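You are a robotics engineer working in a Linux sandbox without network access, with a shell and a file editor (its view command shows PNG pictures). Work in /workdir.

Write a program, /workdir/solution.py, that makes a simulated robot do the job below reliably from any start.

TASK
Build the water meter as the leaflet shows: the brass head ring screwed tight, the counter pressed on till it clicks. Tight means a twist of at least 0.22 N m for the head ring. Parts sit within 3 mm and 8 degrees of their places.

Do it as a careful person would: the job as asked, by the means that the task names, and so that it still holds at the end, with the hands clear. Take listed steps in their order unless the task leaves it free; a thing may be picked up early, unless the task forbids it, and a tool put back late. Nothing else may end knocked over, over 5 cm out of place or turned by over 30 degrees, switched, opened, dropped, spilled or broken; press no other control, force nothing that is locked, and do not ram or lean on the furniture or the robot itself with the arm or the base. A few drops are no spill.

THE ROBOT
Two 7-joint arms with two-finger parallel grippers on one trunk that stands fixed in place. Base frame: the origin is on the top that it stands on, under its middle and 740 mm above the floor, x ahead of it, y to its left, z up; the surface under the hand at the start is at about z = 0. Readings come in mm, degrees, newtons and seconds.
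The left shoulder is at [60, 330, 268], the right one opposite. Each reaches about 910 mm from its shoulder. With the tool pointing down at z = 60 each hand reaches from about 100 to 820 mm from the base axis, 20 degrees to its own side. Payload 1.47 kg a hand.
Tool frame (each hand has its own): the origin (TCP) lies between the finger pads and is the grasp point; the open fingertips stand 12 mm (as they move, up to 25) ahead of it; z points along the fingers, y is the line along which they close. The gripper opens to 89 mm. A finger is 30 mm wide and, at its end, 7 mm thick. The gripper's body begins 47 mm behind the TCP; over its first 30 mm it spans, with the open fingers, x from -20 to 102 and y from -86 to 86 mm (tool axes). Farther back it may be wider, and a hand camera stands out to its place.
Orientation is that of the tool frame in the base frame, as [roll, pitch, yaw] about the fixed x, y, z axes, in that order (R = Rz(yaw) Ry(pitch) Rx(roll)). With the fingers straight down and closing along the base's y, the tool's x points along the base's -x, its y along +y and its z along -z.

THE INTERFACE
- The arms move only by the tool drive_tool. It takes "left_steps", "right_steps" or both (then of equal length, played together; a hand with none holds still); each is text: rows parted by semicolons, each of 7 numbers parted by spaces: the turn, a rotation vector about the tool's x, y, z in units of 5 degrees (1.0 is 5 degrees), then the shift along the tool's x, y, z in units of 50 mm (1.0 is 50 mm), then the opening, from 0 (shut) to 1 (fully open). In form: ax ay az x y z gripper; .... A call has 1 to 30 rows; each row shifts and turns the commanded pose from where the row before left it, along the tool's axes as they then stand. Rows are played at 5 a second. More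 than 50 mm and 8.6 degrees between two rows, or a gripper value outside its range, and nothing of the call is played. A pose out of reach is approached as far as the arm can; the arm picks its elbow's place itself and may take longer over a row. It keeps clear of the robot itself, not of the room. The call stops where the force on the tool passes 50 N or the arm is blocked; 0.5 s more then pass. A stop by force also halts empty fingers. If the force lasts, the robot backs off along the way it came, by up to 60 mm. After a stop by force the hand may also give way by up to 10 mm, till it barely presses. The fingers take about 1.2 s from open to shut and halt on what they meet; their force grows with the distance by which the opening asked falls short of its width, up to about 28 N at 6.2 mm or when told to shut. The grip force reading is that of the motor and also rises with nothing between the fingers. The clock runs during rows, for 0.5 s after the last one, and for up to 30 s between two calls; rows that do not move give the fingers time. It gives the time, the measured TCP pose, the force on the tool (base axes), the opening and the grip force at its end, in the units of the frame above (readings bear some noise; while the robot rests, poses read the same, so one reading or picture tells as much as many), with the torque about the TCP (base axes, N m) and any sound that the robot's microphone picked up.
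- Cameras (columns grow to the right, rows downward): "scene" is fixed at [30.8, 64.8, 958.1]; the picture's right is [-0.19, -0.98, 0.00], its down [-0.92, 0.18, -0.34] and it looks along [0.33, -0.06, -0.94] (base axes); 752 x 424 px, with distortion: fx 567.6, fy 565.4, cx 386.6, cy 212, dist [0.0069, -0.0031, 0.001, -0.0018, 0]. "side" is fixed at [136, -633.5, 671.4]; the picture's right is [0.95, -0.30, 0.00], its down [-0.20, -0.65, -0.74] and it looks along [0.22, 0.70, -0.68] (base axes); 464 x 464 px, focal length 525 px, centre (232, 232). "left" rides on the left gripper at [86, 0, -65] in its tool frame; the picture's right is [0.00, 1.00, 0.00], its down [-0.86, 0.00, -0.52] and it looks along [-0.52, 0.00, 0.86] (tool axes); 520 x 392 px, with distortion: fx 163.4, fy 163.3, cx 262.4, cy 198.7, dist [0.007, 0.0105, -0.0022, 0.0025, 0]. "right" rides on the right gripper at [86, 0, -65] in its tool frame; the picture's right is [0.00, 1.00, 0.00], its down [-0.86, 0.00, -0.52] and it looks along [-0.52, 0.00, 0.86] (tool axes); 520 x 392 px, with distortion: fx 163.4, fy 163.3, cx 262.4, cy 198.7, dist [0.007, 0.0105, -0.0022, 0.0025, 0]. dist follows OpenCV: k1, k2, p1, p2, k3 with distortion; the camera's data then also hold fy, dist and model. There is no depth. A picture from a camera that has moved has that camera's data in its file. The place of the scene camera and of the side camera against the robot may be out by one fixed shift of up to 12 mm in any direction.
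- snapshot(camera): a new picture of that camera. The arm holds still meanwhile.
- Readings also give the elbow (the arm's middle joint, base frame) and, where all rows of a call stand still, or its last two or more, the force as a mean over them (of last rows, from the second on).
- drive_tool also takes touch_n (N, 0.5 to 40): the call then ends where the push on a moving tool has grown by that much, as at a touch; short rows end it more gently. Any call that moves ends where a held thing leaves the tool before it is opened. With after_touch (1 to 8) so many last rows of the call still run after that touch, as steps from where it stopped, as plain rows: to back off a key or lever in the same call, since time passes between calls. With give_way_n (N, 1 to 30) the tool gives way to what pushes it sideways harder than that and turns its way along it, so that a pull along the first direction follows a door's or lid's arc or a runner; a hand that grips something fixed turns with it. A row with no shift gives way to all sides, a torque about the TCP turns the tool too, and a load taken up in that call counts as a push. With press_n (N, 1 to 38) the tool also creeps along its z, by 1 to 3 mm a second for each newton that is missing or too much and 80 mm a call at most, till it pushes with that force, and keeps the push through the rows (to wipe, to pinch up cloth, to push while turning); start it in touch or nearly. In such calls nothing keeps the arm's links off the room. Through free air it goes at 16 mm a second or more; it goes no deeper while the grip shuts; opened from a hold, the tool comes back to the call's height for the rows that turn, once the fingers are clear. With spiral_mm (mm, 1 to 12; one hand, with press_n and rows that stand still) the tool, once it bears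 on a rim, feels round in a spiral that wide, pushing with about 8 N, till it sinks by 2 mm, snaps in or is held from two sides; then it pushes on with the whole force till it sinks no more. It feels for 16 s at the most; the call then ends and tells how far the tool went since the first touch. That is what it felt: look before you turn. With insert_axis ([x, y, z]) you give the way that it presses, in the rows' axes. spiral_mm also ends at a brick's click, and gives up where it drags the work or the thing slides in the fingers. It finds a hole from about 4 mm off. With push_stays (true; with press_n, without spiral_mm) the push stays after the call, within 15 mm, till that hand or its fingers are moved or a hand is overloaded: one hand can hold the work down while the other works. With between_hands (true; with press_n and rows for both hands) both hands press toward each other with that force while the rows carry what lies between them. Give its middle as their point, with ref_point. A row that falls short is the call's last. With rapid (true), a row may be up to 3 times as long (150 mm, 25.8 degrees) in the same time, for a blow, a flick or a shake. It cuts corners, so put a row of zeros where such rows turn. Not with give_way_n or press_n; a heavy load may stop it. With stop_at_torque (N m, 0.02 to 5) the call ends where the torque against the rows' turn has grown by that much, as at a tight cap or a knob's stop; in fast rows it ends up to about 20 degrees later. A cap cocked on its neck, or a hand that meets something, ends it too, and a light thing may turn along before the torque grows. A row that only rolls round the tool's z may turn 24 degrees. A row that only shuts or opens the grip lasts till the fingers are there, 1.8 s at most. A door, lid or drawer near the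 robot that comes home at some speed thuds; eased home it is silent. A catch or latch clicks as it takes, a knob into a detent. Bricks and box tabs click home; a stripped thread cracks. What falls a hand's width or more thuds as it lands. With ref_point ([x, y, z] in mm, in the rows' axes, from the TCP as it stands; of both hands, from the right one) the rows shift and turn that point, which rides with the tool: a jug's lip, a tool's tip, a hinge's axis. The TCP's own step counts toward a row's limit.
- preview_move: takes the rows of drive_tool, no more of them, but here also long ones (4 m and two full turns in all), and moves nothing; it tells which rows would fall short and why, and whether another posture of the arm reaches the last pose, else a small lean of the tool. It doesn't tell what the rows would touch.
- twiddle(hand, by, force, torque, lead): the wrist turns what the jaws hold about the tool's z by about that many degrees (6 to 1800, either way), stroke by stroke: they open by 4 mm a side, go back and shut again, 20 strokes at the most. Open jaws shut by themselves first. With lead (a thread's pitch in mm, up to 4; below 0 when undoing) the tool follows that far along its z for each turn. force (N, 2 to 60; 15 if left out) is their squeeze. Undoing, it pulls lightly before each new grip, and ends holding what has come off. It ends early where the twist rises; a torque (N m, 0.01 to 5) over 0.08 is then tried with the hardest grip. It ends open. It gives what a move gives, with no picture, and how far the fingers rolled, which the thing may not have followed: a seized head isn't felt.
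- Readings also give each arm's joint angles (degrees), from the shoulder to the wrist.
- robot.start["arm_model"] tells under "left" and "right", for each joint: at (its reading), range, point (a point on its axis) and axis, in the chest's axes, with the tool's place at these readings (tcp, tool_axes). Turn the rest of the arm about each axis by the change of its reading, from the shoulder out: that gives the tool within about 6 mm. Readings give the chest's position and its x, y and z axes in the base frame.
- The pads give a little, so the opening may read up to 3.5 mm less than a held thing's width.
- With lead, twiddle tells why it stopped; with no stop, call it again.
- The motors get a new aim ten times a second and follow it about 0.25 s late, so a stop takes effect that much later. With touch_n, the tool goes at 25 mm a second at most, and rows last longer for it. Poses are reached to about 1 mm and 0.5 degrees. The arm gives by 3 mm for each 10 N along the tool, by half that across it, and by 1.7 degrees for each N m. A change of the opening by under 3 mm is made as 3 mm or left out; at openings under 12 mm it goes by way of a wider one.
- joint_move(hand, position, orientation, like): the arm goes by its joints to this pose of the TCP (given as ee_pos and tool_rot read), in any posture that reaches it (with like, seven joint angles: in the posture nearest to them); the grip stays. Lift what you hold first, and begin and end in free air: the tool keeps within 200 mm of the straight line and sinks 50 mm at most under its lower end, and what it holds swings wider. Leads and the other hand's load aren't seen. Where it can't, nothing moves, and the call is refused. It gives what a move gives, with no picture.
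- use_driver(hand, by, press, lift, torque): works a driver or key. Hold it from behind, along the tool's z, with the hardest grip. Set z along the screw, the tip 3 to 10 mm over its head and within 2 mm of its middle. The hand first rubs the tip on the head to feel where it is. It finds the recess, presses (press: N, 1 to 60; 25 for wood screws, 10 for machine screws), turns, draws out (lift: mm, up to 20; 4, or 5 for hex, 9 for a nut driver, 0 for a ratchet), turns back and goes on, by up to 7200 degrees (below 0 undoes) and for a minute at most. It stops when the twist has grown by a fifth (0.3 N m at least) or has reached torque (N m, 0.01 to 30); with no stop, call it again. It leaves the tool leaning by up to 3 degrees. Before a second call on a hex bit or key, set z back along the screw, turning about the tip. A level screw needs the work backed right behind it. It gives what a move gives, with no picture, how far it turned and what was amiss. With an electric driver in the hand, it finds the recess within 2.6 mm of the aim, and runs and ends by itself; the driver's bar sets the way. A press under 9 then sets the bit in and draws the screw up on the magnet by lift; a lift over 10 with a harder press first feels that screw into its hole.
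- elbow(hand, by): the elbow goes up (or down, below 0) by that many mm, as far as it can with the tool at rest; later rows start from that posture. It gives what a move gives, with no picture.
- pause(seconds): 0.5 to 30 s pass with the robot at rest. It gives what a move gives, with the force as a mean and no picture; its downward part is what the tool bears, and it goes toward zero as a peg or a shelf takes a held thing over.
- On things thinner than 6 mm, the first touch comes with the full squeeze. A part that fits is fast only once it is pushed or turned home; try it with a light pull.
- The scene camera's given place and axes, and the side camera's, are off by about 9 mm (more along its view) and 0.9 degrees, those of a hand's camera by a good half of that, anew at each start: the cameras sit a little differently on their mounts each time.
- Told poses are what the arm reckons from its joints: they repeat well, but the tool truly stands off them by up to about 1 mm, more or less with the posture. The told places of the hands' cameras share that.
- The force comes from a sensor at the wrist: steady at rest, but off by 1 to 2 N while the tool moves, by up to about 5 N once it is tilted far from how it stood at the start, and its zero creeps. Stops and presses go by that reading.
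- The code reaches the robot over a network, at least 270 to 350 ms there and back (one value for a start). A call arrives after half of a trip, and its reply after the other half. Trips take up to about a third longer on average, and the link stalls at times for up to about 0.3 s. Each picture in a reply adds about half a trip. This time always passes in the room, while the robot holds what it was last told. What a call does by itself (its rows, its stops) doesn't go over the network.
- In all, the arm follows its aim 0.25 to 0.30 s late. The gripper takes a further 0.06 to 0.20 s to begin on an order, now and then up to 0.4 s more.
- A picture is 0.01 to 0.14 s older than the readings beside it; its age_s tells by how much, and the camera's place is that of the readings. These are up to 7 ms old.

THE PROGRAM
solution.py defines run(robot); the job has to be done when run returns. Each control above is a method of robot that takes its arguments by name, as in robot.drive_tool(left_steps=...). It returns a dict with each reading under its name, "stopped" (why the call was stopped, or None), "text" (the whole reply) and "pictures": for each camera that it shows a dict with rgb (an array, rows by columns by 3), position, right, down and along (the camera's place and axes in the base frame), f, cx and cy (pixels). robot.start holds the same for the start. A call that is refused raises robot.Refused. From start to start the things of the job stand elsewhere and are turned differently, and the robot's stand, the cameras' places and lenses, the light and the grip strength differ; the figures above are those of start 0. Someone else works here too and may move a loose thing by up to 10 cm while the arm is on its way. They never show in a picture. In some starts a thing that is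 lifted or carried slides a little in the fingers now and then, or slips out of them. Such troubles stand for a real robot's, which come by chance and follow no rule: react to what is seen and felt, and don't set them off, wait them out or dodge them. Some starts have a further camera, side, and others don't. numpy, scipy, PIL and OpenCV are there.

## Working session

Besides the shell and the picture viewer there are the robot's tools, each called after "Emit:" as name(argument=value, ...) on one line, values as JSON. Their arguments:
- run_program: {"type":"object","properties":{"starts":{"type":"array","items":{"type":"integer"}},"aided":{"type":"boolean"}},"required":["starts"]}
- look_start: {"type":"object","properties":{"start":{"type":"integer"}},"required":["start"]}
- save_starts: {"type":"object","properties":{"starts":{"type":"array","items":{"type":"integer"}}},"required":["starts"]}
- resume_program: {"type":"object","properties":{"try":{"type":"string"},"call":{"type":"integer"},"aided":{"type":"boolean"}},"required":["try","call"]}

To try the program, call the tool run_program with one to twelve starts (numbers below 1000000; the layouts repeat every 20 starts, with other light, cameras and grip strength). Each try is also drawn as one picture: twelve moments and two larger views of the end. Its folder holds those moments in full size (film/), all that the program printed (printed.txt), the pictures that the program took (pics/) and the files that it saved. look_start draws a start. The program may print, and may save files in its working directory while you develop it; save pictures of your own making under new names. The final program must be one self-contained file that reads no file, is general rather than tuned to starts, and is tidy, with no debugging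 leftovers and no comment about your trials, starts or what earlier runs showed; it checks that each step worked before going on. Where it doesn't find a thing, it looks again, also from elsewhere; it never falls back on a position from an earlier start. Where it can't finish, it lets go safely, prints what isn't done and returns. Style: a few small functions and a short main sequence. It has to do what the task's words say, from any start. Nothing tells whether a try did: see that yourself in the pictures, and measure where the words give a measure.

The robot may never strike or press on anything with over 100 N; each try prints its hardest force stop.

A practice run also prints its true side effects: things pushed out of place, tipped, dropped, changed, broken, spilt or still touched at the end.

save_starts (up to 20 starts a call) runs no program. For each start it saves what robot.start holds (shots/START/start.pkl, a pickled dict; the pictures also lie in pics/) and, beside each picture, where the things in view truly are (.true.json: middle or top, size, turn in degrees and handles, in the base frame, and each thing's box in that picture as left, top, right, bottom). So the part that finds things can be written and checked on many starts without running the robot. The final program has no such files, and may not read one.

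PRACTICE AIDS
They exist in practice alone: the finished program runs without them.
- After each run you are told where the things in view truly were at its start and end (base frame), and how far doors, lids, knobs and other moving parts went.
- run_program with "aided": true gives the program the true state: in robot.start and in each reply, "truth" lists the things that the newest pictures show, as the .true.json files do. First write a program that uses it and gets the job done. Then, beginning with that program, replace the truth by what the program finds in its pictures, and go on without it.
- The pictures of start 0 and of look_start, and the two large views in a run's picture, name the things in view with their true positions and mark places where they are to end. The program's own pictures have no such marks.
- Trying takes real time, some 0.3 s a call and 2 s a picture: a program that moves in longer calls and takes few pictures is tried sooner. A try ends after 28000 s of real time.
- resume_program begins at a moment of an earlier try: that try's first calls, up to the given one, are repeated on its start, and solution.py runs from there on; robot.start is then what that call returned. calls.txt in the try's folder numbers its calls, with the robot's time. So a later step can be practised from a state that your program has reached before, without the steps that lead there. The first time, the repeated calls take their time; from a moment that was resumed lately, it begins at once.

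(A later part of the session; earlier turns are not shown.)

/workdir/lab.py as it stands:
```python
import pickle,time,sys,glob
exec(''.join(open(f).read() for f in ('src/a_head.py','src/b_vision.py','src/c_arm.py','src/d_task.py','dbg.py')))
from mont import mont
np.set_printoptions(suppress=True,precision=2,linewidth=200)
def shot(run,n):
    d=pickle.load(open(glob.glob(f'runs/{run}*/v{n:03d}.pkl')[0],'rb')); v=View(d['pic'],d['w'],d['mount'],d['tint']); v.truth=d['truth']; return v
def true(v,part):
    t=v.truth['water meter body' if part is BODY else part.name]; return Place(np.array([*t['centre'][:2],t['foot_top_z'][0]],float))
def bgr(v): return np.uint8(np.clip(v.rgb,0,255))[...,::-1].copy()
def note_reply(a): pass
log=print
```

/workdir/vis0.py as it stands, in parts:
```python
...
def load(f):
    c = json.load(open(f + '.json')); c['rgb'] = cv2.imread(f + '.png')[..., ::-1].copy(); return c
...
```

```bash
cd /workdir; cat src/c_arm.py
```

```text
# ---------------------------------------------------------------- moving

# Capsules (link, from, to, radius) round an arm whose joints stand at zero, from its shoulder, and round the trunk.
LINKS = [
    (0, (0, 0, -240), (0, 0, -120), 48), (1, (0, -10, -90), (0, -15, 0), 46),
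    (2, (0, 20, 0), (0, 88, 0), 46), (2, (0, 88, 0), (0, 88, 130), 44), (2, (0, 88, 130), (0, 0, 135), 46),
    (2, (0, 0, 135), (0, 0, 200), 48), (3, (0, 0, 200), (52, 35, 293), 48), (3, (52, 35, 293), (52, -70, 293), 48),
    (4, (52, -70, 293), (-25, -65, 360), 46), (4, (-25, -65, 360), (-25, 0, 380), 44),
    (4, (-25, 0, 380), (-25, 0, 490), 42), (5, (-25, 0, 490), (-25, -65, 570), 34),
    (5, (-25, -65, 570), (-25, -60, 635), 36), (6, (-25, -60, 635), (-25, 20, 635), 42),
    (6, (-25, 20, 635), (-101, 0, 625), 42), (6, (-101, 0, 625), (-101, 0, 750), 42)]
TRUNK = [((0, 0, 10), (0, 0, 60), 47), ((62, 0, 95), (-70, 0, 95), 30), ((-5, 0, 110), (-195, 0, 700), 16),
         ((-140, -40, 770), (-140, 40, 770), 90), ((-10, 330, 25), (-20, 330, 25), 28), ((-10, -330, 25), (-20, -330, 25), 28)]
# Balls round the column under a shoulder, from the shoulder, as the robot's own check of its moves takes it.
COLUMN = np.array([(16, 0, -207, 51), (10, 0, -141, 46), *[(0, 0, z, 48) for z in (-103, -68, -33, 0)]])
JOINT_WEIGHT = np.array([1.0, 1.0, 0.8, 0.8, 0.5, 0.5, 0.3])
YAWS = np.arange(-180, 180, 10.0)


def beads(a, b, radius):
    count = int(np.ceil(np.linalg.norm(np.subtract(a, b)) / radius)) + 1
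    return np.c_[np.linspace(a, b, count), np.full(count, radius)]


def hand_balls(opening):
    y = opening / 2
    half = np.array([(0, y + 5, 10, 12), (0, y + 12, -18, 17), (0, y + 24, -50, 19), (0, 24, -92, 38)])
    return np.vstack([half, half * [1, -1, 1, 1], (92, 0, -72, 26), (60, 0, -100, 14)])


def guard_balls(opening):
    """The zone round a hand that the robot keeps off its columns."""
    half = np.array([(0, opening / 2 - 5, 11, 41), (0, 45, -51, 39)])
    return np.vstack([half, half * [1, -1, 1, 1], (0, 0, -92, 77), (90, 0, -78, 39), (0, 0, -143, 64)])


def facing(yaw, lean=0.0):
    """Tool axes with the fingers down, leaning about the line along which they close."""
    return Rot.from_euler('yz', np.stack(np.broadcast_arrays(180.0 - lean, yaw), -1), degrees=True).as_matrix()


def gaps(A, ra, B, rb):
    """The least distance between two sets of balls, for each posture."""
    squares = (A * A).sum(-1)[..., None] + (B * B).sum(-1)[..., None, :] - 2 * A @ np.swapaxes(B, -1, -2)
    return (np.sqrt(np.maximum(squares, 0)) - ra[:, None] - rb).min((1, 2))


class Chain:
    """Kinematics and rough shape of an arm, for many postures at once."""

    def __init__(self, model, chest):
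        self.at, (self.low, self.high) = np.array(model['at']), np.array(model['range']).T
        self.points, self.tcp = np.add(model['point'], chest), np.add(model['tcp'], chest)
        self.axes = model['axis'] / np.linalg.norm(model['axis'], axis=1, keepdims=True)
        self.tool = Rot.from_matrix(np.transpose(model['tool_axes'])).as_matrix()
        (R,), (t,) = self.frames(np.zeros((1, 7)))
        balls = [(k, ball) for k, *capsule in LINKS for ball in beads(*capsule)]
        mirror = [1, -np.sign(self.points[0, 1]), 1]
        self.balls = np.array([[*(ball[:3] * mirror + self.points[0] - t[k]) @ R[k], ball[3]] for k, ball in balls])
        self.link = np.array([k for k, _ in balls] + [7] * len(hand_balls(0)))

    def frames(self, q):
        R, t = np.tile(np.eye(3), (len(q), 8, 1, 1)), np.zeros((len(q), 8, 3))
        angle, K = np.radians(q - self.at)[..., None, None], np.cross(np.eye(3), self.axes[:, None])
        turn = np.eye(3) + np.sin(angle) * K + (1 - np.cos(angle)) * (K @ K)
        for i in range(7):
            R[:, i + 1] = R[:, i] @ turn[:, i]
            t[:, i + 1] = t[:, i] + (R[:, i] - R[:, i + 1]) @ self.points[i]
        return R, t

    def forward(self, q):
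        R, t = self.frames(np.atleast_2d(q))
        return R[:, 7] @ self.tcp + t[:, 7], R[:, 7] @ self.tool

    def inverse(self, p, axes, q, rounds=30):
        """Postures near q that reach the poses, and which of them do."""
        low, high = self.low + 9, self.high - 9
        for k in range(rounds + 1):
            R, t = self.frames(q)
            tcp = R[:, 7] @ self.tcp + t[:, 7]
            error = np.c_[(p - tcp) / 300, Rot.from_matrix(axes @ (R[:, 7] @ self.tool).transpose(0, 2, 1)).as_rotvec()]
            if k == rounds:
                return q, np.abs(error).max(1) < 1e-3
            A = np.einsum('nkij,kj->nki', R[:, :7], self.axes)
            P = np.einsum('nkij,kj->nki', R[:, :7], self.points) + t[:, :7]
            J = np.concatenate([np.cross(A, tcp[:, None] - P) / 300, A], 2)
            for _ in range(2):
                step = (J @ np.linalg.solve(J.transpose(0, 2, 1) @ J + 1e-3 * np.eye(6), error[..., None]))[..., 0]
                J[((q <= low) & (step < 0)) | ((q >= high) & (step > 0))] = 0
            step *= np.minimum(1, 0.5 / (np.abs(step).max(1, keepdims=True) + 1e-9))
            q = np.clip(q + np.degrees(step), low, high)

    def shape(self, q, opening):
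        R, t = self.frames(np.atleast_2d(q))
        hand = hand_balls(opening)
        balls = np.r_[self.balls, np.c_[hand[:, :3] @ self.tool.T + self.tcp, hand[:, 3]]]
        return np.einsum('nkij,kj->nki', R[:, self.link], balls[:, :3]) + t[:, self.link], balls[:, 3]


class Arm:
    def __init__(self, cell, side):
        self.cell, self.robot, self.side = cell, cell.robot, side
        self.chain = Chain(self.robot.start['arm_model'][side], self.robot.start['chest position'])
        self.outward = np.sign(self.chain.points[0, 1])
        self.mount, self.tint, self.grip, self.held, self.sounds = np.zeros(6), (0, 0), OPEN, None, ''
        self.read(self.robot.start)
        self.aim = self.p, self.R

    def read(self, reply):
        self.reply, self.width = reply, reply[self.side + '_width']
        self.p, self.q = np.array(reply[self.side + '_ee_pos']), np.array(reply[self.side + '_joint angles'])
        self.R = Rot.from_euler('xyz', reply[self.side + '_tool_rot'], degrees=True).as_matrix()
        self.sounds += str(reply.get('heard') or '')
        note_reply(self)  #DBG

    def foot(self):
        """Where the foot of the held part is."""
        return self.p + self.R @ self.held.p

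    def drive(self, rows, **options):
        """Plays rows of turn and shift at the present grip; tells why they were stopped."""
        for i in range(0, len(rows), 30):
            text = '; '.join(' '.join(f'{v:.5f}' for v in (*row, self.grip / OPEN)) for row in rows[i:i + 30])
            self.read(self.robot.drive_tool(**{self.side + '_steps': text}, **options))
            if self.reply['stopped']:
                self.aim = self.p, self.R
                return self.reply['stopped']

    def go(self, p, R=None, step=25.0, **options):
        """Moves in a straight line; tells whether the tool got there."""
        (start, axes), R = self.aim, self.aim[1] if R is None else R
        turn = Rot.from_matrix(axes.T @ R).as_rotvec(degrees=True)
        n = int(np.ceil(max(1, np.linalg.norm(p - start) / step, np.linalg.norm(turn) / 6)))
        rows = [[*turn / n / 5, *(p - start) @ axes @ turned(turn * i / n) / n / 50] for i in range(n)]
        there = not self.drive(rows, **options) and np.linalg.norm(self.p - p) < 3
        self.aim = (p, R) if there else (self.p, self.R)
        return there

    def shift(self, by, **options):
        return self.go(self.aim[0] + by, **options)

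    def roomward(self, p):
        """The level direction from p in which the hand has more room: off its column, or to the middle of its reach."""
        way = (p - self.chain.points[0]) * [1, 1, 0]
        if np.linalg.norm(way) > 170:
            way = np.array([300.1 - p[0], 150 * self.outward - p[1], 0])
        return way / np.linalg.norm(way)

    def rise(self, level, step=15):
        """Goes up to the level, and steps aside where the robot's own body is in the way."""
        for _ in range(5):
            if self.aim[0][2] > level - 1 or self.shift(UP * (level - self.aim[0][2]), step=step):
                return
            log('rise short', self.p, self.reply['text'][:200])  #DBG
            self.shift(self.roomward(self.p) * 25 + UP * 10, step=step)
        raise Stuck('the hand cannot rise')

        self.grip = min(opening, OPEN)
        self.drive([[0] * 6])

    def picture(self):
        self.read(self.robot.pause(seconds=0.5))
        reply = self.robot.snapshot(camera=self.side)
        note_truth(reply)  #DBG
        return reply['pictures'][self.side]

    def look(self):
        picture = self.picture()
        note_picture(self, picture)  #DBG
        return View(picture, self.width, self.mount, self.tint)

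    def room(self, q):
        """How far each posture keeps from the robot itself, the table, the leaflet and the things on the table."""
        other, cell = self.cell.other(self), self.cell
        (Y,), ry = other.chain.shape(other.q, other.width)
        (X, r), k = self.chain.shape(q, self.width), self.chain.link
        hand, middle = k == 7, (k == 3) | (k == 4)
        pairs = [((k > 4) & ~hand, k <= 2), (hand, (k == 2) | middle), (middle, k == 0)]
        (p, R), guard = self.chain.forward(q), guard_balls(self.width)
        columns = np.vstack([COLUMN + [*arm.chain.points[0], 0] for arm in cell.arms])
        bulk, things = (k > 1) & (r > 18), cell.obstacles()
        return np.min([*[gaps(X[:, a], r[a], X[:, b], r[b]) for a, b in pairs],
                       gaps(guard[:, :3] @ R.transpose(0, 2, 1) + p[:, None], guard[:, 3], columns[:, :3], columns[:, 3]) + 25,
                       gaps(X[:, k > 1], r[k > 1], np.r_[cell.trunk[:, :3], Y], np.r_[cell.trunk[:, 3], ry]),
                       gaps(X[:, bulk], r[bulk], things[:, :3], things[:, 3]) + 22,
                       (X[..., 2] - r)[:, bulk & (r > 20)].min(1) + 10,
                       ((cell.front - X[..., 0] + 0.58 * np.minimum(X[..., 2], 330)) * 0.86 - r).min(1) + 20,
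                       (700 - np.abs(X[..., 1]) - r).min(1)], 0)

    def aloft(self, q):
        """In which postures the fingertips and what they hold pass over everything on the table."""
        points = [(x, y * (self.width / 2 + 7), tip(self.width)) for x in (-15, 15) for y in (-1, 1)]
        if self.held:
            points += list(circle(27, 0, 20)[:, :3] @ self.held.R.T + self.held.p)
        p, R = self.chain.forward(q)
        X = points @ R.transpose(0, 2, 1) + p[:, None]
        over_meter = np.linalg.norm((X - self.cell.centre)[..., :2], axis=-1) < 50
        return (X[..., 2] > np.maximum(57, over_meter * (self.cell.top() + 6))).all(1)

    def postures(self, path, R, least=27):
        """Postures at the start of any of the tool paths (n, stops, 3) from which it can be followed with room to spare.
        Gives them with the number of their path and a price that grows as the room shrinks."""
        k = np.repeat(np.arange(len(R)), max(30, 200 // len(R)))
        q = rng.uniform(self.chain.low, self.chain.high, (len(k), 7))
        q[::4] = self.q + rng.normal(0, 20, q[::4].shape)
        room = np.full(len(k), 45.0)
        for stop in reversed(range(path.shape[1])):
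            if len(k):
                q, reached = self.chain.inverse(path[k, stop], R[k], q)
                room = np.minimum(room, self.room(q)) * reached
                q, k, room = q[room > least], k[room > least], room[room > least]
        return q, k, -10 * room

    def route(self, goals, price, floor, ceiling, tilt, least):
        """The cheapest clear way to one of the goal postures, on a roadmap that is checked only where it is used."""
        def clear(q):
            p, R = self.chain.forward(q)
            return ((self.room(q) > least) & self.aloft(q) & (p[:, 2] > floor) & (p[:, 2] < ceiling)
                    & (-R[:, 2, 2] > np.cos(np.radians(tilt))))
        n, least = 900, min(least, self.room(self.q[None])[0] - 3)
        mix = rng.uniform(0, 1, (n, 1))
        seeds = self.q * mix + goals[rng.integers(len(goals), size=n)] * (1 - mix) + rng.normal(0, 60, (n, 7)) * rng.random((n, 1))
        p, R = self.chain.forward(seeds)
        p[:, 2] = rng.uniform(floor + 20, min(ceiling - 20, floor + 200), n)
        yaw = np.degrees(np.arctan2(R[:, 1, 1], R[:, 0, 1])) - 90
        q, reached = self.chain.inverse(p, facing(yaw, rng.uniform(-10, 20, n)), seeds, 15)
        nodes, ends = np.r_[self.q[None], goals, q[reached & clear(q)]], slice(1, len(goals) + 1)
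        D = cdist(nodes * JOINT_WEIGHT, nodes * JOINT_WEIGHT)
        cost = np.where(D <= np.sort(D, 1)[:, min(20, len(D) - 1), None], 15 + D + D * D / 400, 0)
        cost[0, ends], checked = 15 + D[0, ends], set()
        for _ in range(400):
            total, before = dijkstra(csr_matrix(cost), directed=False, indices=0, return_predecessors=True)
            way = [1 + np.argmin(total[ends] + price)]
            if np.isinf(total[way[0]]):
                return None
            while way[0]:
                way.insert(0, before[way[0]])
            for a, b in set(zip(way, way[1:])) - checked:
                if clear(np.linspace(nodes[a], nodes[b], int(D[a, b] / 3) + 3)[1:-1]).all():
                    checked.add((a, b))
                else:
                    cost[a, b] = cost[b, a] = 0
            if set(zip(way, way[1:])) <= checked:
                return nodes[way], way[-1] - 1

    def follow(self, way):
        """Goes along the way in short joint moves, leaving out a refused stop within a leg; tells whether it got through."""
        for a, b in zip(way, way[1:]):
            for q in np.linspace(a, b, int(np.abs((b - a) * JOINT_WEIGHT).max() / 45) + 2)[1:]:
                (p,), (R,) = self.chain.forward(q)
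                try:
                    self.read(self.robot.joint_move(
                        hand=self.side, position=p.tolist(), like=q.tolist(),
                        orientation=Rot.from_matrix(R).as_euler('xyz', degrees=True).tolist()))
                except self.robot.Refused:
                    log('refused', q.round(), self.room(q[None]), np.allclose(q, b))  #DBG
                    if np.allclose(q, b):
                        return False
                    continue
                self.aim = (self.p, self.R) if self.reply['stopped'] else (p, R)
                if self.reply['stopped']:
                    return False
        return True

    def travel(self, goals, price, floor=125, tilt=80):
        """Goes to one of the goal postures with the TCP above the floor; gives its number."""
        usable = np.flatnonzero(self.aloft(goals)) if len(goals) else []
        if not len(usable):
            raise Stuck('a place is out of reach')
        self.rise(floor + 5)
        for k, least in enumerate((26, 28, 36, 45, 24, 30)):
            some = rng.permutation(usable)[:1 + len(usable) // 2] if k else usable
            best = some[np.argsort(np.linalg.norm((goals[some] - self.q) * JOINT_WEIGHT, axis=1) + price[some])[:150]]
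            floor = min(floor, self.chain.forward(goals[best])[0][:, 2].min() - 3)
            plan = self.route(goals[best], price[best], floor, max(floor + 140, self.p[2] + 40) + 90 * k, tilt + 15 * k, least)
            if plan is None: log('no route', k)  #DBG
            if plan and self.follow(plan[0]):
                return best[plan[1]]
        raise Stuck('the arm finds no way')

    def visit(self, p, yaws=YAWS, leans=(0, 12, 24), **options):
        """Brings the fingers to point at p from there, at any of the yaws."""
        for lean in leans:
            R = facing(np.array(yaws, float), lean)
            q, _, price = self.postures((p - R[:, :, 2] * [p[2], p[2], 0])[:, None], R)
            if len(q):
                break
        self.travel(q, price, **options)
```

```bash
cd /workdir; cat src/d_task.py; cat src/e_debug.py; cat dbg.py | head -80
```

```text
# ---------------------------------------------------------------- the job

SURVEY = [(300, 320, 180), (300, 80, 90), (220, 150, 180), (260, 430, 180)]
FOUND, SEEN = 0.55, 0.8
RESTS = {SEAL.name: 67, HEAD.name: 41, COUNTER.name: 73}


class Cell:
    """The robot and what it knows of the table."""

    def __init__(self, robot):
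        self.robot, self.trunk = robot, np.vstack([beads(*capsule) for capsule in TRUNK])
        self.arms = [Arm(self, 'left'), Arm(self, 'right')]
        self.front, self.centre, self.built = 410, np.zeros(3), [BODY]
        self.places, self.views, self.tried = {}, [], []

    def other(self, arm):
        return self.arms[arm is self.arms[0]]

    def meter(self):
        """What is built so far, as one part, and its place."""
        tubes = [(a, b, low + part.seat, high + part.seat) for part in self.built for a, b, low, high in part.tubes]
        colours = [(r, z + part.seat, colour) for part in self.built for r, z, colour in part.colours[-1:]]
        return BODY._replace(tubes=tubes, colours=BODY.colours[:1] + colours), Place(self.centre)

    def top(self):
        return height(self.meter()[0])

    def obstacles(self):
        loose = [(*place.p[:2], 25, 30) for place in self.places.values()]
        return np.array(loose + [(*self.centre[:2], self.top() - 25, 28)])

    def free_arm(self, p):
        """The arm on that side of the meter, with the other one out of its way."""
        arm = self.arms[int(p[1] < self.centre[1])]
        park(self.other(arm))
        return arm


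def park(arm):
    spot = np.array([290, 490 * arm.outward, 270])
    if np.linalg.norm(arm.p - spot) > 20:
        arm.visit(spot, [90, 135, 180, 225, 270])


def survey(cell, nudge=0):
    """Looks over the whole table with both hands, and sets their cameras' mounts from the fingers."""
    cell.views = []
    for arm in cell.arms:
        park(cell.other(arm))
        arm.set_grip(OPEN)
        pictures = []
        for x, y, yaw in SURVEY:
            arm.visit(np.array([x, y * arm.outward, 200]), [yaw * arm.outward + nudge + d for d in (-10, 0, 10)])
            pictures.append(arm.picture())
        arm.mount = np.median([find_mount(View(picture, arm.width)) for picture in pictures], 0)
        arm.tint = grey_point(pictures)
        cell.views += [View(picture, arm.width, arm.mount, arm.tint) for picture in pictures]
        log('mount', arm.side, arm.mount, arm.tint)  #DBG


def best(places):
    return max(places, key=lambda place: place.score, default=Place(np.zeros(3)))


def set_up(cell):
    for arm in cell.arms:
        arm.go(np.array([min(arm.p[0], 380), arm.p[1], max(arm.p[2], 280)]))
    survey(cell)
    for part in [BODY] + STEPS:
        cell.places[part.name] = best([place for view in cell.views for place in sightings(view, part)])
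        compare('survey', part, cell.places[part.name])  #DBG
    cell.centre = cell.places.pop(BODY.name).p * [1, 1, 0]
    cell.front = max(cell.centre[0] + 135, *[place.p[0] + 35 for place in cell.places.values()])


def find(cell, part):
    """Brings a hand over the loose part; gives that arm, its view and the part's place."""
    for attempt in range(3):
        guesses = [cell.places[part.name]] if attempt == 0 else []
        if attempt:
            survey(cell, 35 * (attempt - 1))
            guesses = sorted((place for view in cell.views for place in sightings(view, part)), key=lambda g: -g.score)[:3]
        for guess in guesses:
            arm = cell.free_arm(guess.p)
            arm.visit(guess.p * [1, 1, 0] + UP * 135)
            view = arm.look()
            place = best(sightings(view, part, [cell.meter()], [guess.p]))
            compare('find', part, place, [view])  #DBG
            if place.score > FOUND:
                cell.places[part.name] = place
                return arm, view, place
    raise Stuck(f'the {part.name} is not to be found')


def grip_spot(part, place):
    return place.p + place.R[:, 2] * (height(part) - part.depth)


def grips(part):
    """Ways to take a part, the best first: the tool's lean, and the TCP's offset from the grip spot in tool axes.
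    The soft seal is pinched by its wall, with the corners of the fingers, so that it stays round."""
    if part.wall:
        return [(lean, np.array([13.5, side * part.wall, 1 - tip(part.width)]))
                for lean in (-25, -35, -45, -55) for side in (1, -1)]
    return [(lean, -UP * (tip(part.width) + abs(lean) / 8)) for lean in (0, 6, -6, 12, -12, 18, -18, 25)]


def clutter(view, part, place, opening, offset):
    """For each yaw, how much the picture shows (a rim, a neighbour) where the fingers would come down."""
    sides, reach = ([np.sign(offset[1])], 12) if part.wall else ([1, -1], 18)
    feet = np.array([(x, offset[1] + side * (opening / 2 + y), 0)
                     for side in sides for y in range(-1, 12, 3) for x in range(-reach, reach + 1, 3)])
    X = feet @ facing(YAWS).transpose(0, 2, 1) + place.p + UP * max(6, height(part) - part.depth)
    return np.linalg.norm(view.sample(view.edges[0], X), axis=-1).mean(1)


def approach(cell, arm, view, part, place):
    """Chooses a grip unlike those that were tried, and goes to a pose above and beside it; gives its axes and offset."""
    arm.set_grip(part.width + (10 if part.wall else 16))
    options, cheapest = [], np.inf
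    for rank, ((lean, offset), aside) in enumerate(product(grips(part), (55 * arm.roomward(place.p), UP * 35))):
        R = facing(YAWS, lean)
        p = grip_spot(part, place) + R @ offset
        trouble = 60 * rank + 1500 * clutter(view, part, place, arm.grip, offset)
        trouble += sum(500 * ((R * tried).sum((1, 2)) > 2.7) for tried in cell.tried)
        q, k, price = arm.postures(np.stack([p + aside + UP * 62, p + UP * 50, p], 1), R)
        options.append((q, R[k], np.tile(offset, (len(k), 1)), price + trouble[k]))
        cheapest = (price + trouble[k]).min(initial=cheapest)
        if cheapest < trouble.min() - 330:
            break
    q, R, offsets, price = map(np.concatenate, zip(*options))
    chosen = arm.travel(q, price, floor=115)
    log('approach', arm.side, 'tried', len(options), 'trouble', trouble.min().round(), trouble.max().round(), 'price', price[chosen].round(), R[chosen][:, 2], offsets[chosen], 'room', arm.room(arm.q[None]))  #DBG
    cell.tried.append(R[chosen])
    return R[chosen], offsets[chosen]


def measure(cell, views, part, place):
    """The place of a loose part from several pictures; it is taken to be level unless a tilt fits clearly better."""
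    others = [cell.meter()]
    level = fit(views, part, Place(place.p), [2.5, 2.5, 2.5, 0, 0], others)
    tilted = fit(views, part, level, [1.5, 1.5, 1.5, 6, 6], others)
    place = tilted if tilted.score > 1.2 * level.score else level
    each = [fit([view], part, place, [0.4, 0.4, 0, 0, 0], others).score for view in views]
    compare('level', part, level, views, np.round(each, 2), round(tilted.score / level.score, 2))  #DBG
    if place is tilted: compare('tilted', part, tilted)  #DBG
    if min(each) < SEEN:
        raise Stuck(f'the {part.name} has moved')
    cell.places[part.name] = place
    return place


def pick(cell, part):
    """Takes the part; gives the arm that holds it."""
    arm, view, place = find(cell, part)
    R, offset = approach(cell, arm, view, part, place)
    views = [arm.look()]
    arm.go(grip_spot(part, place) + R @ offset + UP * 50, R)
    views.append(arm.look())
    place = measure(cell, views, part, place)
    goal = grip_spot(part, place) + R @ offset + arm.aim[0] - views[1].tcp
    arm.go(goal + UP * 35)
    arm.go(goal, step=2.5, touch_n=3)
    log('down', (arm.p - goal).round(1), arm.reply['text'].split('clock')[0][:200])  #DBG
    if arm.p[2] > goal[2] + 1.5:
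        raise Stuck(f'the fingers met something on the way to the {part.name}')
    view = arm.look()
    place = measure(cell, views + [view], part, place)
    mark('grip', cell, part)  #DBG
    arm.set_grip(0)
    arm.set_grip(0)
    x, _, z = place.R[:, 2] @ view.tool
    arm.held = Place((place.p - view.tcp) @ view.tool * [1, 0, 1] - offset * [0, 1, 0], turned([0, np.degrees(np.arctan2(x, z)), 0]))
    arm.rise(arm.p[2] + max(cell.top(), 55) + 15 - place.p[2], step=10)
    check_grip(arm, part)
    return arm


def check_grip(arm, part):
    if not max(part.width - 4.5, 1) < arm.width < part.width + 4.5:
        arm.held = None
        raise Stuck(f'the {part.name} slipped out')


def in_hand(arm, view, part):
    """Checks that the part is still held, and follows it if it has slid; gives its place."""
    check_grip(arm, part)
    same = fit([view], part, view.placed(arm.held), [0.7, 0.7, 0, 0, 0])
    slid = fit([view], part, view.placed(arm.held), [3, 0.4, 4, 0, 7], axes=view.tool)
    compare('same', part, same, [view]); compare('slid', part, slid, [view])  #DBG
    now = slid if slid.score > 1.3 * same.score else same
    arm.held = Place((now.p - view.tcp) @ view.tool, view.tool.T @ now.R)
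    return now


def find_meter(cell, view, others=()):
    """Finds the axis of what is built so far, and searches the picture if it is not where it was."""
    meter, place = cell.meter()
    found = fit([view], meter, place, [2, 2, 0, 0, 0], others)
    compare('meter', BODY, found, [view], model=meter)  #DBG
    if found.score < SEEN:
        spots = [spot * [1, 1, 0] for part in (BODY, cell.built[-1]) for spot in candidates(view, part, part.seat)]
        found = best([fit([view], meter, Place(spot), [4, 4, 0, 0, 0], others) for spot in spots])
        compare('meter2', BODY, found, [view], model=meter)  #DBG
    if found.score < SEEN:
        raise Stuck('the meter is not to be seen')
    cell.centre = found.p


def carry(cell, arm, spot, back=0):
    """Brings the held part, upright, over the spot, or so far short of it that the camera sees the spot."""
    lean = np.degrees(np.arctan2(-arm.held.R[0, 2], -arm.held.R[2, 2]))
    R = facing(YAWS, lean)
    down = spot - R @ arm.held.p
    over = down + UP * (max(cell.top(), 55) + 15 - spot[2])
    q, _, price = arm.postures(np.stack([over - R[:, :, 0] * [back, back, 0], over, down], 1), R)
    arm.travel(q, price, floor=over[0, 2] - 8, tilt=abs(lean) + 30)


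def lower(arm, part, level):
    """Lowers the held part till it touches, feeling for the way in if it meets a rim; tells whether it got home."""
    def miss():
        check_grip(arm, part)
        log('   miss', (arm.foot()[2] - level).round(1))  #DBG
        return arm.foot()[2] - level
    arm.shift(-UP * (miss() + 7), step=2, touch_n=3)
    if miss() > 3:
        arm.drive([[0] * 6] * 3, press_n=6, spiral_mm=4, insert_axis=(-arm.R[2]).tolist())
    return abs(miss()) < 5


def insert(cell, arm, part):
    """Lines the part up with the meter by sight and sets it in."""
    for _ in range(4):
        carry(cell, arm, cell.centre + UP * part.seat, back=40)
        view = arm.look()
        now = in_hand(arm, view, part)
        find_meter(cell, view, [(part, now)])
        step = cell.centre + UP * (cell.top() + 5) - now.p
        if np.hypot(*step[:2]) < 60 and now.R[2, 2] > 0.998:
            arm.shift(step)
            mark('lower', cell, part)  #DBG
            if lower(arm, part, RESTS.get(part.name, part.seat)):
                return
            arm.shift(UP * (cell.top() + 15 - arm.foot()[2]), step=5)
    raise Stuck(f'the {part.name} does not go in')


def release(cell, arm, part):
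    truly(arm, part, 'release')  #DBG
    arm.set_grip(part.width + (4 if part.wall else 12))
    arm.held = None
    arm.rise(cell.top() + 70)


def seated(cell, arm, part):
    """Looks down on the meter and tells whether the part is in its place."""
    arm.shift(-arm.R[:, 0] * [40, 40, 0])
    view = arm.look()
    place = fit([view], part, Place(cell.centre + UP * part.seat), [1, 1, 1.5, 0, 0], [cell.meter()], colour_weight=1)
    over_flange = likeness(view.sample(view.tone, circle(14.5, 73)[None, :, :3] + place.p * [1, 1, 0]), 'green').mean()
    compare('seated', part, place, [view], 'green', over_flange.round(2))  #DBG
    return place.score > 0.3 and over_flange < 0.08


def hover(cell, arm, low):
    """Brings the empty hand upright over the meter, with its wrist free to roll, so that it can come down to `low`."""
    R = facing(YAWS)
    q, _, price = arm.postures(np.tile(cell.centre + UP * [[[cell.top() + 75], [low]]], (len(R), 1, 1)), R)
    arm.travel(q, price + np.abs(q[:, 6]))


def tighten(cell, arm):
    """Screws the head ring down until the twist has risen."""
    level = HEAD.seat + height(HEAD) - 15 + tip(HEAD.width)
    arm.set_grip(HEAD.width + 12)
    hover(cell, arm, level)
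    view = arm.look()
    ring = fit([view], HEAD, Place(cell.centre + UP * RESTS[HEAD.name]), [2, 2, 1, 0, 0])
    compare('ring', HEAD, ring, [view])  #DBG
    if not arm.shift(ring.p * [1, 1, 0] + UP * level - view.tcp, step=4, touch_n=4):
        raise Stuck('the fingers do not get round the head ring')
    for _ in range(3):
        arm.read(cell.robot.twiddle(hand=arm.side, by=1500, force=20, torque=0.35, lead=1.25))
        log(arm.reply['text'].split('clock')[0][:400], [k for k in arm.reply if 'left' not in k and 'right' not in k])  #DBG
        arm.aim = arm.p, arm.R
        if 'twist' in (arm.reply['stopped'] or ''):
            return release(cell, arm, HEAD)
    raise Stuck('the head ring does not get tight')


def click(cell, arm):
    """Presses on the middle of the counter with the shut fingers until it clicks."""
    level = RESTS[COUNTER.name] + height(COUNTER) + tip(0)
    arm.set_grip(0)
    hover(cell, arm, level)
    view = arm.look()
    counter = fit([view], COUNTER, Place(cell.centre + UP * RESTS[COUNTER.name]), [2, 2, 1, 0, 0])
    compare('counter', COUNTER, counter, [view])  #DBG
    arm.shift((counter.p - view.tcp) * [1, 1, 0])
    arm.shift(UP * (level - 6 - arm.p[2]), step=3, touch_n=3)
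    for force in (24, 31, 38):
        if 'snap' not in arm.sounds:
            arm.drive([[0] * 6] * 6, press_n=force)
            log('pressed', force, arm.p, arm.reply[arm.side + '_ft_force'], arm.reply['text'].split('clock')[0][:300])  #DBG
    arm.aim = arm.p, arm.R
    arm.rise(cell.top() + 90)
    truly(arm, COUNTER, 'clicked')  #DBG
    if 'snap' not in arm.sounds:
        raise Stuck('the counter does not click')


def build(cell, part, again):
    """Puts one part on the meter, unless an earlier go has left it there, and fastens it."""
    mark('build', cell, part)  #DBG
    if again:
        arm = cell.free_arm(cell.places[part.name].p)
        hover(cell, arm, cell.top() + 75)
    if not (again and seated(cell, arm, part)):
        arm = pick(cell, part)
        arm.sounds = ''
        insert(cell, arm, part)
        release(cell, arm, part)
        if not seated(cell, arm, part):
            raise Stuck(f'the {part.name} does not sit in its place')
    mark('fasten', cell, part)  #DBG
    if part is HEAD:
        tighten(cell, arm)
    if part is COUNTER:
        click(cell, arm)
    cell.built.append(part)
    cell.tried.clear()
    del cell.places[part.name]


def recover(cell, part):
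    """Sets a part that is still held back where it stood, and lifts the hands."""
    for arm in cell.arms:
        if arm.held:
            carry(cell, arm, cell.places[part.name].p)
            arm.shift(cell.places[part.name].p - UP * 8 - arm.foot(), step=2.5, touch_n=3)
            release(cell, arm, part)
        arm.rise(cell.top() + 70)


def run(robot):
    cell = Cell(robot)
    set_up(cell)
    go_on(cell)


def go_on(cell):
    for part in STEPS[len(cell.built) - 1:]:
        for attempt in range(5):
            try:
                build(cell, part, attempt > 0)
                break
            except Stuck as trouble:
                log('STUCK', trouble)  #DBG
                recover(cell, part)
        else:
            return
    for arm in cell.arms:
        park(arm)
import pickle, time
np.set_printoptions(suppress=True, precision=2, linewidth=200)
TRUTH, SHOTS, CLOCK = {}, [], [0]
def log(*a):
    with open('log.txt', 'a') as f: print(*a, file=f)
def note_reply(arm):
    r = arm.reply; CLOCK[0] = r.get('clock')
    ex = {k: r[k] for k in ('stopped', 'heard', 'fingers rolled', 'strokes') if r.get(k)}
    if r.get('truth'): note_truth(r)
    if ex: log('   *', r.get('clock'), arm.side, arm.p.round(1), 'w', arm.width, 'F', r[arm.side + '_ft_force'], str(ex).replace('the force on the tool changed by as much as was asked', 'touch').split('; the commanded')[0].replace("{'stopped': ", '')[:200])
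def note_truth(reply):
    TRUTH.clear(); TRUTH.update({t['name']: t for t in reply.get('truth', [])})
def note_picture(arm, picture):
    SHOTS.append(dict(pic=picture, w=arm.width, mount=arm.mount, tint=arm.tint, truth=dict(TRUTH), side=arm.side, aim=arm.aim))
    pickle.dump(SHOTS[-1], open(f'v{len(SHOTS):03d}.pkl', 'wb')); SHOTS[-1] = None
def compare(tag, part, place, views=(), *extra, model=None):
    t = TRUTH.get('water meter body' if part is BODY else part.name)
    mid = place.p + place.R[:, 2] * (22 if part is BODY else height(part) / 2)
    txt = f"err {(mid - t['centre']).round(1)} tt {t['tilt']}" if t else ''
    log(f'v{len(SHOTS):03d} {tag:7s}{part.name[:9]:10s} q {place.score:.2f} p {place.p.round(1)} t {np.degrees(np.arccos(np.clip(place.R[2, 2], -1, 1))):.0f}', txt, *extra)
    for i, v in enumerate(views):
        cv2.imwrite(f'o{len(SHOTS):03d}_{tag}{i}.jpg', overlay(v, model or part, place, half=90, zoom=1.5))
def mark(tag, cell, part):
    log('== mark', tag, part.name, CLOCK[0])
    state = dict(clock=CLOCK[0], front=cell.front, centre=cell.centre, built=len(cell.built), places={k: tuple(v) for k, v in cell.places.items()},
                 arms=[(a.mount, a.tint, a.grip, a.held and tuple(a.held), a.aim) for a in cell.arms])
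    pickle.dump(state, open(f'state_{tag}_{STEPS.index(part)}_{CLOCK[0]:.0f}.pkl', 'wb'))
def restore(robot, state):
    cell = Cell(robot); cell.front, cell.centre = state['front'], state['centre']
    cell.built = ([BODY] + STEPS)[:state['built']]; cell.places = {k: Place(*v) for k, v in state['places'].items()}
    for a, (mount, tint, grip, held, aim) in zip(cell.arms, state['arms']):
        a.mount, a.tint, a.grip, a.held, a.aim = mount, tint, grip, held and Place(*held), aim
    return cell
def truly(arm, part, tag=''):
    arm.picture(); t = TRUTH.get(part.name)
    log('   true', tag, t and (t['centre'], t['foot_top_z'], t['tilt']), 'tcp', arm.p.round(1), 'w', arm.width, arm.reply[arm.side + '_gripper_force'])
def overlay(v, part, place, others=(), half=60, zoom=2, gamma=.6):
    E = outline(part, (v.eye - place.p) @ place.R); X = E[:, :3] @ place.R.T + place.p
    X = X[in_sight(v, X, [(part, place), *others])]
    im = (255 * (np.clip(v.rgb, 0, 255) / 255) ** gamma).astype(np.uint8)[..., ::-1].copy()
    cv2.drawContours(im, cv2.findContours(np.uint8(v.free), cv2.RETR_LIST, cv2.CHAIN_APPROX_SIMPLE)[0], -1, (0, 255, 0), 1)
    c = np.clip(v.project(place.p + place.R[:, 2] * height(part) / 2), 0, [1039, 783]).astype(int)
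    im = cv2.copyMakeBorder(im, half, half, half, half, 0)[c[1]:c[1] + 2 * half, c[0]:c[0] + 2 * half]
    im = cv2.resize(im, None, fx=zoom, fy=zoom, interpolation=cv2.INTER_CUBIC)
    for u, w in (v.project(X) - c + half + 0.5) * zoom - 0.5: im[int(np.clip(round(w), 0, len(im) - 1)), int(np.clip(round(u), 0, len(im) - 1))] = (255, 0, 255)
    cv2.putText(im, f'{part.name[:6]} {place.score:.1f} {place.p.round().astype(int)}', (2, 12), 0, .4, (0, 255, 255), 1)
    return im
```

Emit:
resume_program(try="041_start11", call=176, aided=true)

```text
start 11: the program ran to its end; ended at 488 s after 142 calls; force stops 0; side effects: wm tray b is still touched; picture: runs/054_start11/film.png
truly, at the start (base frame, mm): water meter body middle [290.0, 9.0, 22.0], turned -165.0 degrees; strainer basket middle [250.0, 194.0, 22.0], turned 69.0 degrees; measuring chamber middle [345.0, 324.0, 26.0], turned -100.0 degrees; impeller middle [204.0, 234.0, 29.0], turned -10.0 degrees; chamber cover middle [329.0, 180.0, 18.0], turned -94.0 degrees; sealing ring middle [240.0, -321.0, 9.0], turned -76.0 degrees; head ring middle [385.0, -365.0, 22.0], turned 18.0 degrees; counter middle [363.0, -234.0, 17.0], turned -63.0 degrees; water meter leaflet middle [579.0, 24.0, 133.0], turned -90.0 degrees; meter insert tray middle [293.0, 238.0, 6.0], turned -94.0 degrees; meter head tray middle [302.0, -296.0, 6.0], turned -78.0 degrees
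truly, at the end (base frame, mm): water meter body middle [290.0, 9.0, 22.0], turned -165.0 degrees; strainer basket middle [291.0, 9.0, 37.0], turned 65.0 degrees; measuring chamber middle [291.0, 9.0, 42.0], turned -151.0 degrees; chamber cover middle [290.0, 9.0, 70.0], turned 176.0 degrees; sealing ring middle [251.0, -309.0, 9.0], turned -95.0 degrees; head ring middle [385.0, -365.0, 22.0], turned 18.0 degrees; counter middle [363.0, -234.0, 17.0], turned -63.0 degrees; meter head tray middle [302.0, -296.0, 5.0], turned -78.0 degrees; meter insert tray middle [293.0, 238.0, 6.0], turned -94.0 degrees; water meter leaflet middle [579.0, 24.0, 133.0], turned -90.0 degrees
```

```bash
cd /workdir; cat runs/054*/log.txt | cut -c1-260; cat show.sh; cat res.py; cat th.py
```

```text
-25 2.5 True [-0.4  0.6 -0.9] [-0.4, 0.2, -0.2] w 3.9 tilt 6 centre in hand [1.  0.3 1.2] expected -2.1
-25 3.5 True [ 0.   0.9 -1.3] [-0.2, 0.2, 0.0] w 3.6 tilt 1 centre in hand [ 0.9 -0.8 -0.5] expected -0.7
-25 4.5 True [ 0.   1.1 -1. ] [-0.7, -0.3, 1.7] w 3.9 tilt 6 centre in hand [ 0.8 -0.4  2. ] expected 0.0
-25 5.5 True [ 0.   1.1 -1.8] [-0.2, 0.1, 1.4] w 4.7 tilt 11 centre in hand [ 1.6 -2.8  5.4] expected 1.8
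-25 6.5 True [-0.1  1.8 -1. ] [-1.4, -0.2, 3.6] w 5.2 tilt 12 centre in hand [ 1.1 -2.8  5.5] expected 2.0
-40 2.5 True [ 0.3  2.2 -1.3] [-0.5, 0.0, 0.5] w 3.9 tilt 10 centre in hand [ 0.7 -0.8  2. ] expected -1.7
-40 3.5 False [ 0.1  2.7 -1.4] [-0.1, 0.3, -0.1] w 4.4 tilt 9 centre in hand [0.9 0.4 2.8] expected -0.6000000000000001
-40 4.5 True [-0.3 -0.6  0.4] [0.1, 0.2, -0.5] w 3.9 tilt 6 centre in hand [0.6 0.8 0.6] expected -1.4
-40 5.5 True [0.4 0.1 0.5] [-0.1, 0.2, -0.4] w 4.4 tilt 6 centre in hand [1. 1. 2.] expected -0.5
-40 6.5 True [0.2 1.3 0.4] [0.1, 0.2, -0.4] w 4.4 tilt 4 centre in hand [0.4 0.8 2.7] expected 0.6
   * 487.9 right [ 272.  -304.3   33.8] w 14.0 F [0.1, 0.8, 0.1] "stopped in row 11 (right hand): touch
floor [ 0.3   1.91 -0.91]
#!/bin/bash
# show.sh RUNGLOB [exclude regex]
for d in runs/$1*; do echo "#### $d"; grep -v -E "${2:-survey|mount|mark|free|approach|find|down}" $d/log.txt | sed -E 's/ +/ /g; s/stopped in row [0-9]+ \((left|right) hand\): //; s/ F \[[^]]*\]//' | cut -c1-150; done
# res.py RUN TAG INDEX extra.py  -> builds solution.py with STATE, prints the call to resume from
import sys,glob,pickle,re,subprocess
run,tag,idx,extra=sys.argv[1:5]
f=sorted(glob.glob(f'runs/{run}/state_{tag}_{idx}_*.pkl'))[int(sys.argv[5]) if len(sys.argv)>5 else 0]; st=pickle.load(open(f,'rb'))
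open('tmp/extra.py','w').write(f'STATE = pickle.loads({pickle.dumps(st)!r})\n'+open(extra).read())
subprocess.run(['./build.sh','tmp/extra.py'])
for l in open(f'runs/{run}/calls.txt'):
    if re.search(rf"\b{st['clock']:.1f}\b",l[:40]): print(st['clock'],l[:120].rstrip())
exec(open('lab.py').read())
def crop(v,c,half=int(__import__("os").environ.get("H",90)),zoom=162/int(__import__("os").environ.get("H",90)),gamma=.7):
    im=(255*(np.clip(v.rgb,0,255)/255)**gamma).astype(np.uint8)[...,::-1]
    c=np.clip(v.project(np.array(c,float)),0,[1039,783]).astype(int)
    im=cv2.copyMakeBorder(im,half,half,half,half,0)[c[1]:c[1]+2*half,c[0]:c[0]+2*half]
    return cv2.resize(im,None,fx=zoom,fy=zoom,interpolation=cv2.INTER_CUBIC)
ims=[]
for a in sys.argv[1:]:
    if '_' in a: run=a; continue
    n=int(a); v=shot(run,n); b=v.truth.get('water meter body',{'centre':[0,0,0]})['centre']
    c=v.tcp+v.tool@[0,0,35]
    if np.hypot(*(v.tcp-b)[:2])<70: c=[b[0],b[1],68]
    im=crop(v,c); cv2.putText(im,f'{run} {n}',(2,14),0,.5,(0,255,255),1); ims.append(im)
while len(ims)%4: ims.append(ims[0]*0)
cv2.imwrite('tmp/a.png',np.vstack([np.hstack(ims[i:i+4]) for i in range(0,len(ims),4)]))
```

```bash
cd /workdir; ls runs | tr '\n' ' '; for r in 034 035 036 037 038 039 040; do ./show.sh $r 'survey|mount|mark|approach|find|down|level|same|slid|meter' | head -14; done; python - <<E
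import json
d=json.load(open('shots/0/pics/000_scene.true.json'))
for t in (d if isinstance(d,list) else d.get('things',d)):
    if 'seal' in str(t): print(t)
E
```

```text
002_start3 003_start0 004_start0 005_start4 006_start11 007_start11 008_start9 009_start11 010_start11 011_start11 012_start11 013_start11 014_start11 015_start15 016_start2 017_start2 018_start11 019_start11 020_start11 021_start11 022_start11 023_start11 024_start11 024_start16 025_start11 025_start16 025_start3 026_start0 026_start1 026_start2 026_start3 026_start4 026_start5 026_start6 026_start7 026_start8 026_start9 027_start10 027_start11 027_start12 027_start13 027_start14 027_start15 027_start16 027_start17 027_start18 027_start19 028_start11 029_start11 030_start11 030_start2 031_start11 032_start11 032_start2 032_start9 033_start11 033_start5 033_start9 034_start5 035_start5 036_start5 037_start5 038_start11 039_start11 040_start11 041_start11 042_start11 043_start11 044_start11 045_start11 046_start11 047_start11 048_start5 049_start5 050_start5 051_start5 052_start5 053_start5 054_start11 #### runs/034_start5
#### runs/035_start5
{'stopped': None, 'clock': 460.4, 'right_ee_pos': [249.6, -215.0, 76.2], 'right_tool_rot': [177.7, 8.3, -46.5], 'right_ft_force': [-10.1, -20.2, 19.7]
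#### runs/036_start5
{'stopped': 'stopped (right hand): the force on the tool passed its limit at 60 N (the readings are from after the stop); the commanded pose is now th
#### runs/037_start5
[135.4 -22.3 -99.6 128.1 151.3 -51.6 53.9] [350.8 209.9 129.7] [ 0. 0. -1.] [112.81]
[[351. 210. 130.]
 [361. 199. 150.]
 [370. 189. 170.]
 [376. 178. 189.]
 [379. 166. 206.]
 [382. 154. 221.]
 [382. 141. 233.]
 [381. 127. 243.]
 [378. 113. 251.]] [112.81 111.86 112.59 114.8 118.19 122.44 127.2 132.19 137.12]
1 it found no way there; nothing moved
0.75 ok [112.6 -7.6 -67.6 118.9 156.3 -52.9 18.9] [114.85 -8.57 -69.15 119.03 154.82 -53.4 20.23]
clock: 246.3
#### runs/038_start11
[ 239.9 -321. 29.2]
 * 320.3 right [ 240.3 -321. 28.5] w 44.5 'the held thing left the tool
 true grip 44 ([240.0, -321.0, 9.0], [5.0, 13.0], 0) tcp [ 240.4 -320.9 28.6] w 44.7 1.2
[-0.4, 0.1, 0.7]
 true lifted ([240.0, -321.0, 9.0], [5.0, 13.0], 0) tcp [ 240.4 -321.1 40.3] w 43.9 0.1
 true later ([240.0, -321.0, 9.0], [5.0, 13.0], 0) tcp [ 240.3 -321.1 40.3] w 43.9 0.1
 true grip 41 ([240.0, -321.0, 9.0], [5.0, 13.0], 0) tcp [ 241.1 -320.7 28.9] w 41.6 0.4
[-0.9, 1.2, 3.1]
 true lifted ([239.0, -321.0, 9.0], [5.0, 13.0], 0) tcp [ 239.7 -321.2 39.9] w 41.1 0.1
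 true later ([239.0, -321.0, 9.0], [5.0, 13.0], 0) tcp [ 239.7 -321.2 39.9] w 41.1 0.0
 * 365.6 right [ 241.6 -319.1 29.1] w 37.7 'the force on the tool passed its limit at 50 N (the readings are from after the stop)
 * 367.0 right [ 242. -318.2 29.5] w 36.4 'the held thing left the tool
 true grip 36 ([240.0, -318.0, 9.0], [5.0, 13.0], 0) tcp [ 242.1 -318.2 29.5] w 36.9 1.3
#### runs/039_start11
 true start ([290.0, 13.0, 63.0], [46.0, 81.0], 31) tcp [289.4 8.7 153.7] w 55.6 0.2
{'name': 'sealing ring', 'centre': [290.0, 13.0, 63.0], 'size': [47.0, 47.0, 8.0], 'yaw': -80.0, 'tilt': 31, 'foot_top_z': [46.0, 81.0]} [289.47 9.22 
 true w 56 ([290.0, 13.0, 63.0], [46.0, 81.0], 31) tcp [289.6 9.3 75.1] w 56.4 0.1
 true w 52 ([290.0, 13.0, 63.0], [46.0, 81.0], 31) tcp [289.6 9.3 75.1] w 52.5 0.0
 true w 47.5 ([290.0, 12.0, 63.0], [45.0, 81.0], 31) tcp [289.6 9.4 75.1] w 47.6 0.1
 true open ([291.0, 12.0, 63.0], [45.0, 81.0], 32) tcp [289.6 9.4 75. ] w 60.3 0.1
 true w 56 ([291.0, 12.0, 63.0], [45.0, 81.0], 32) tcp [289.9 8.9 76.2] w 56.4 0.1
 true w 52 ([291.0, 12.0, 63.0], [45.0, 81.0], 32) tcp [289.9 8.9 76.1] w 51.5 0.0
 true w 47.5 ([291.0, 12.0, 63.0], [45.0, 81.0], 32) tcp [289.9 8.9 76.1] w 47.6 0.1
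 true open ([291.0, 12.0, 63.0], [45.0, 81.0], 32) tcp [290. 8.9 76. ] w 60.3 0.0
#### runs/040_start11
/workdir/runs/040_start11 True
 true start ([289.0, 9.0, 90.0], [86.0, 94.0], 0) tcp [289.3 8.7 111.1] w 21.6 25.6
{'name': 'chamber cover', 'centre': [290.0, 9.0, 70.0], 'size': [36.0, 36.0, 26.0], 'yaw': 176.0, 'tilt': 0, 'foot_top_z': [57.0, 83.0]} [289.47 9.22 
 * 335.2 right [289.7 9. 107.4] w 21.6 "touch
 true touch ([289.0, 9.0, 86.0], [82.0, 91.0], 0) tcp [289.7 9. 107.3] w 21.6 25.5
 true w 24 ([289.0, 9.0, 85.0], [81.0, 89.0], 0) tcp [289.7 9. 107.3] w 25.2 3.4
 true w 27 ([289.0, 4.0, 63.0], [42.0, 84.0], 36) tcp [289.7 9. 107.2] w 26.0 0.1
 true w 30 ([289.0, 4.0, 63.0], [42.0, 84.0], 36) tcp [289.7 9. 107.2] w 29.9 0.1
 true w 33 ([289.0, 4.0, 63.0], [42.0, 84.0], 36) tcp [289.7 9. 107.2] w 32.8 0.0
 true w 36 ([289.0, 4.0, 63.0], [42.0, 84.0], 36) tcp [289.7 9. 107.2] w 35.9 0.1
 true w 42 ([289.0, 4.0, 63.0], [42.0, 84.0], 36) tcp [289.7 9. 107.1] w 42.1 0.1
 true w 48 ([289.0, 4.0, 63.0], [42.0, 84.0], 36) tcp [289.7 9. 107.1] w 48.1 0.1
 true w 55 ([289.0, 4.0, 63.0], [42.0, 84.0], 36) tcp [289.7 9. 107.1] w 54.9 0.1
{'name': 'sealing ring', 'centre': [150.0, -196.0, 4.0], 'size': [47.0, 47.0, 8.0], 'yaw': -16.0, 'tilt': 0, 'foot_top_z': [0.0, 8.0], 'box': [521, 291, 550, 320]}
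```

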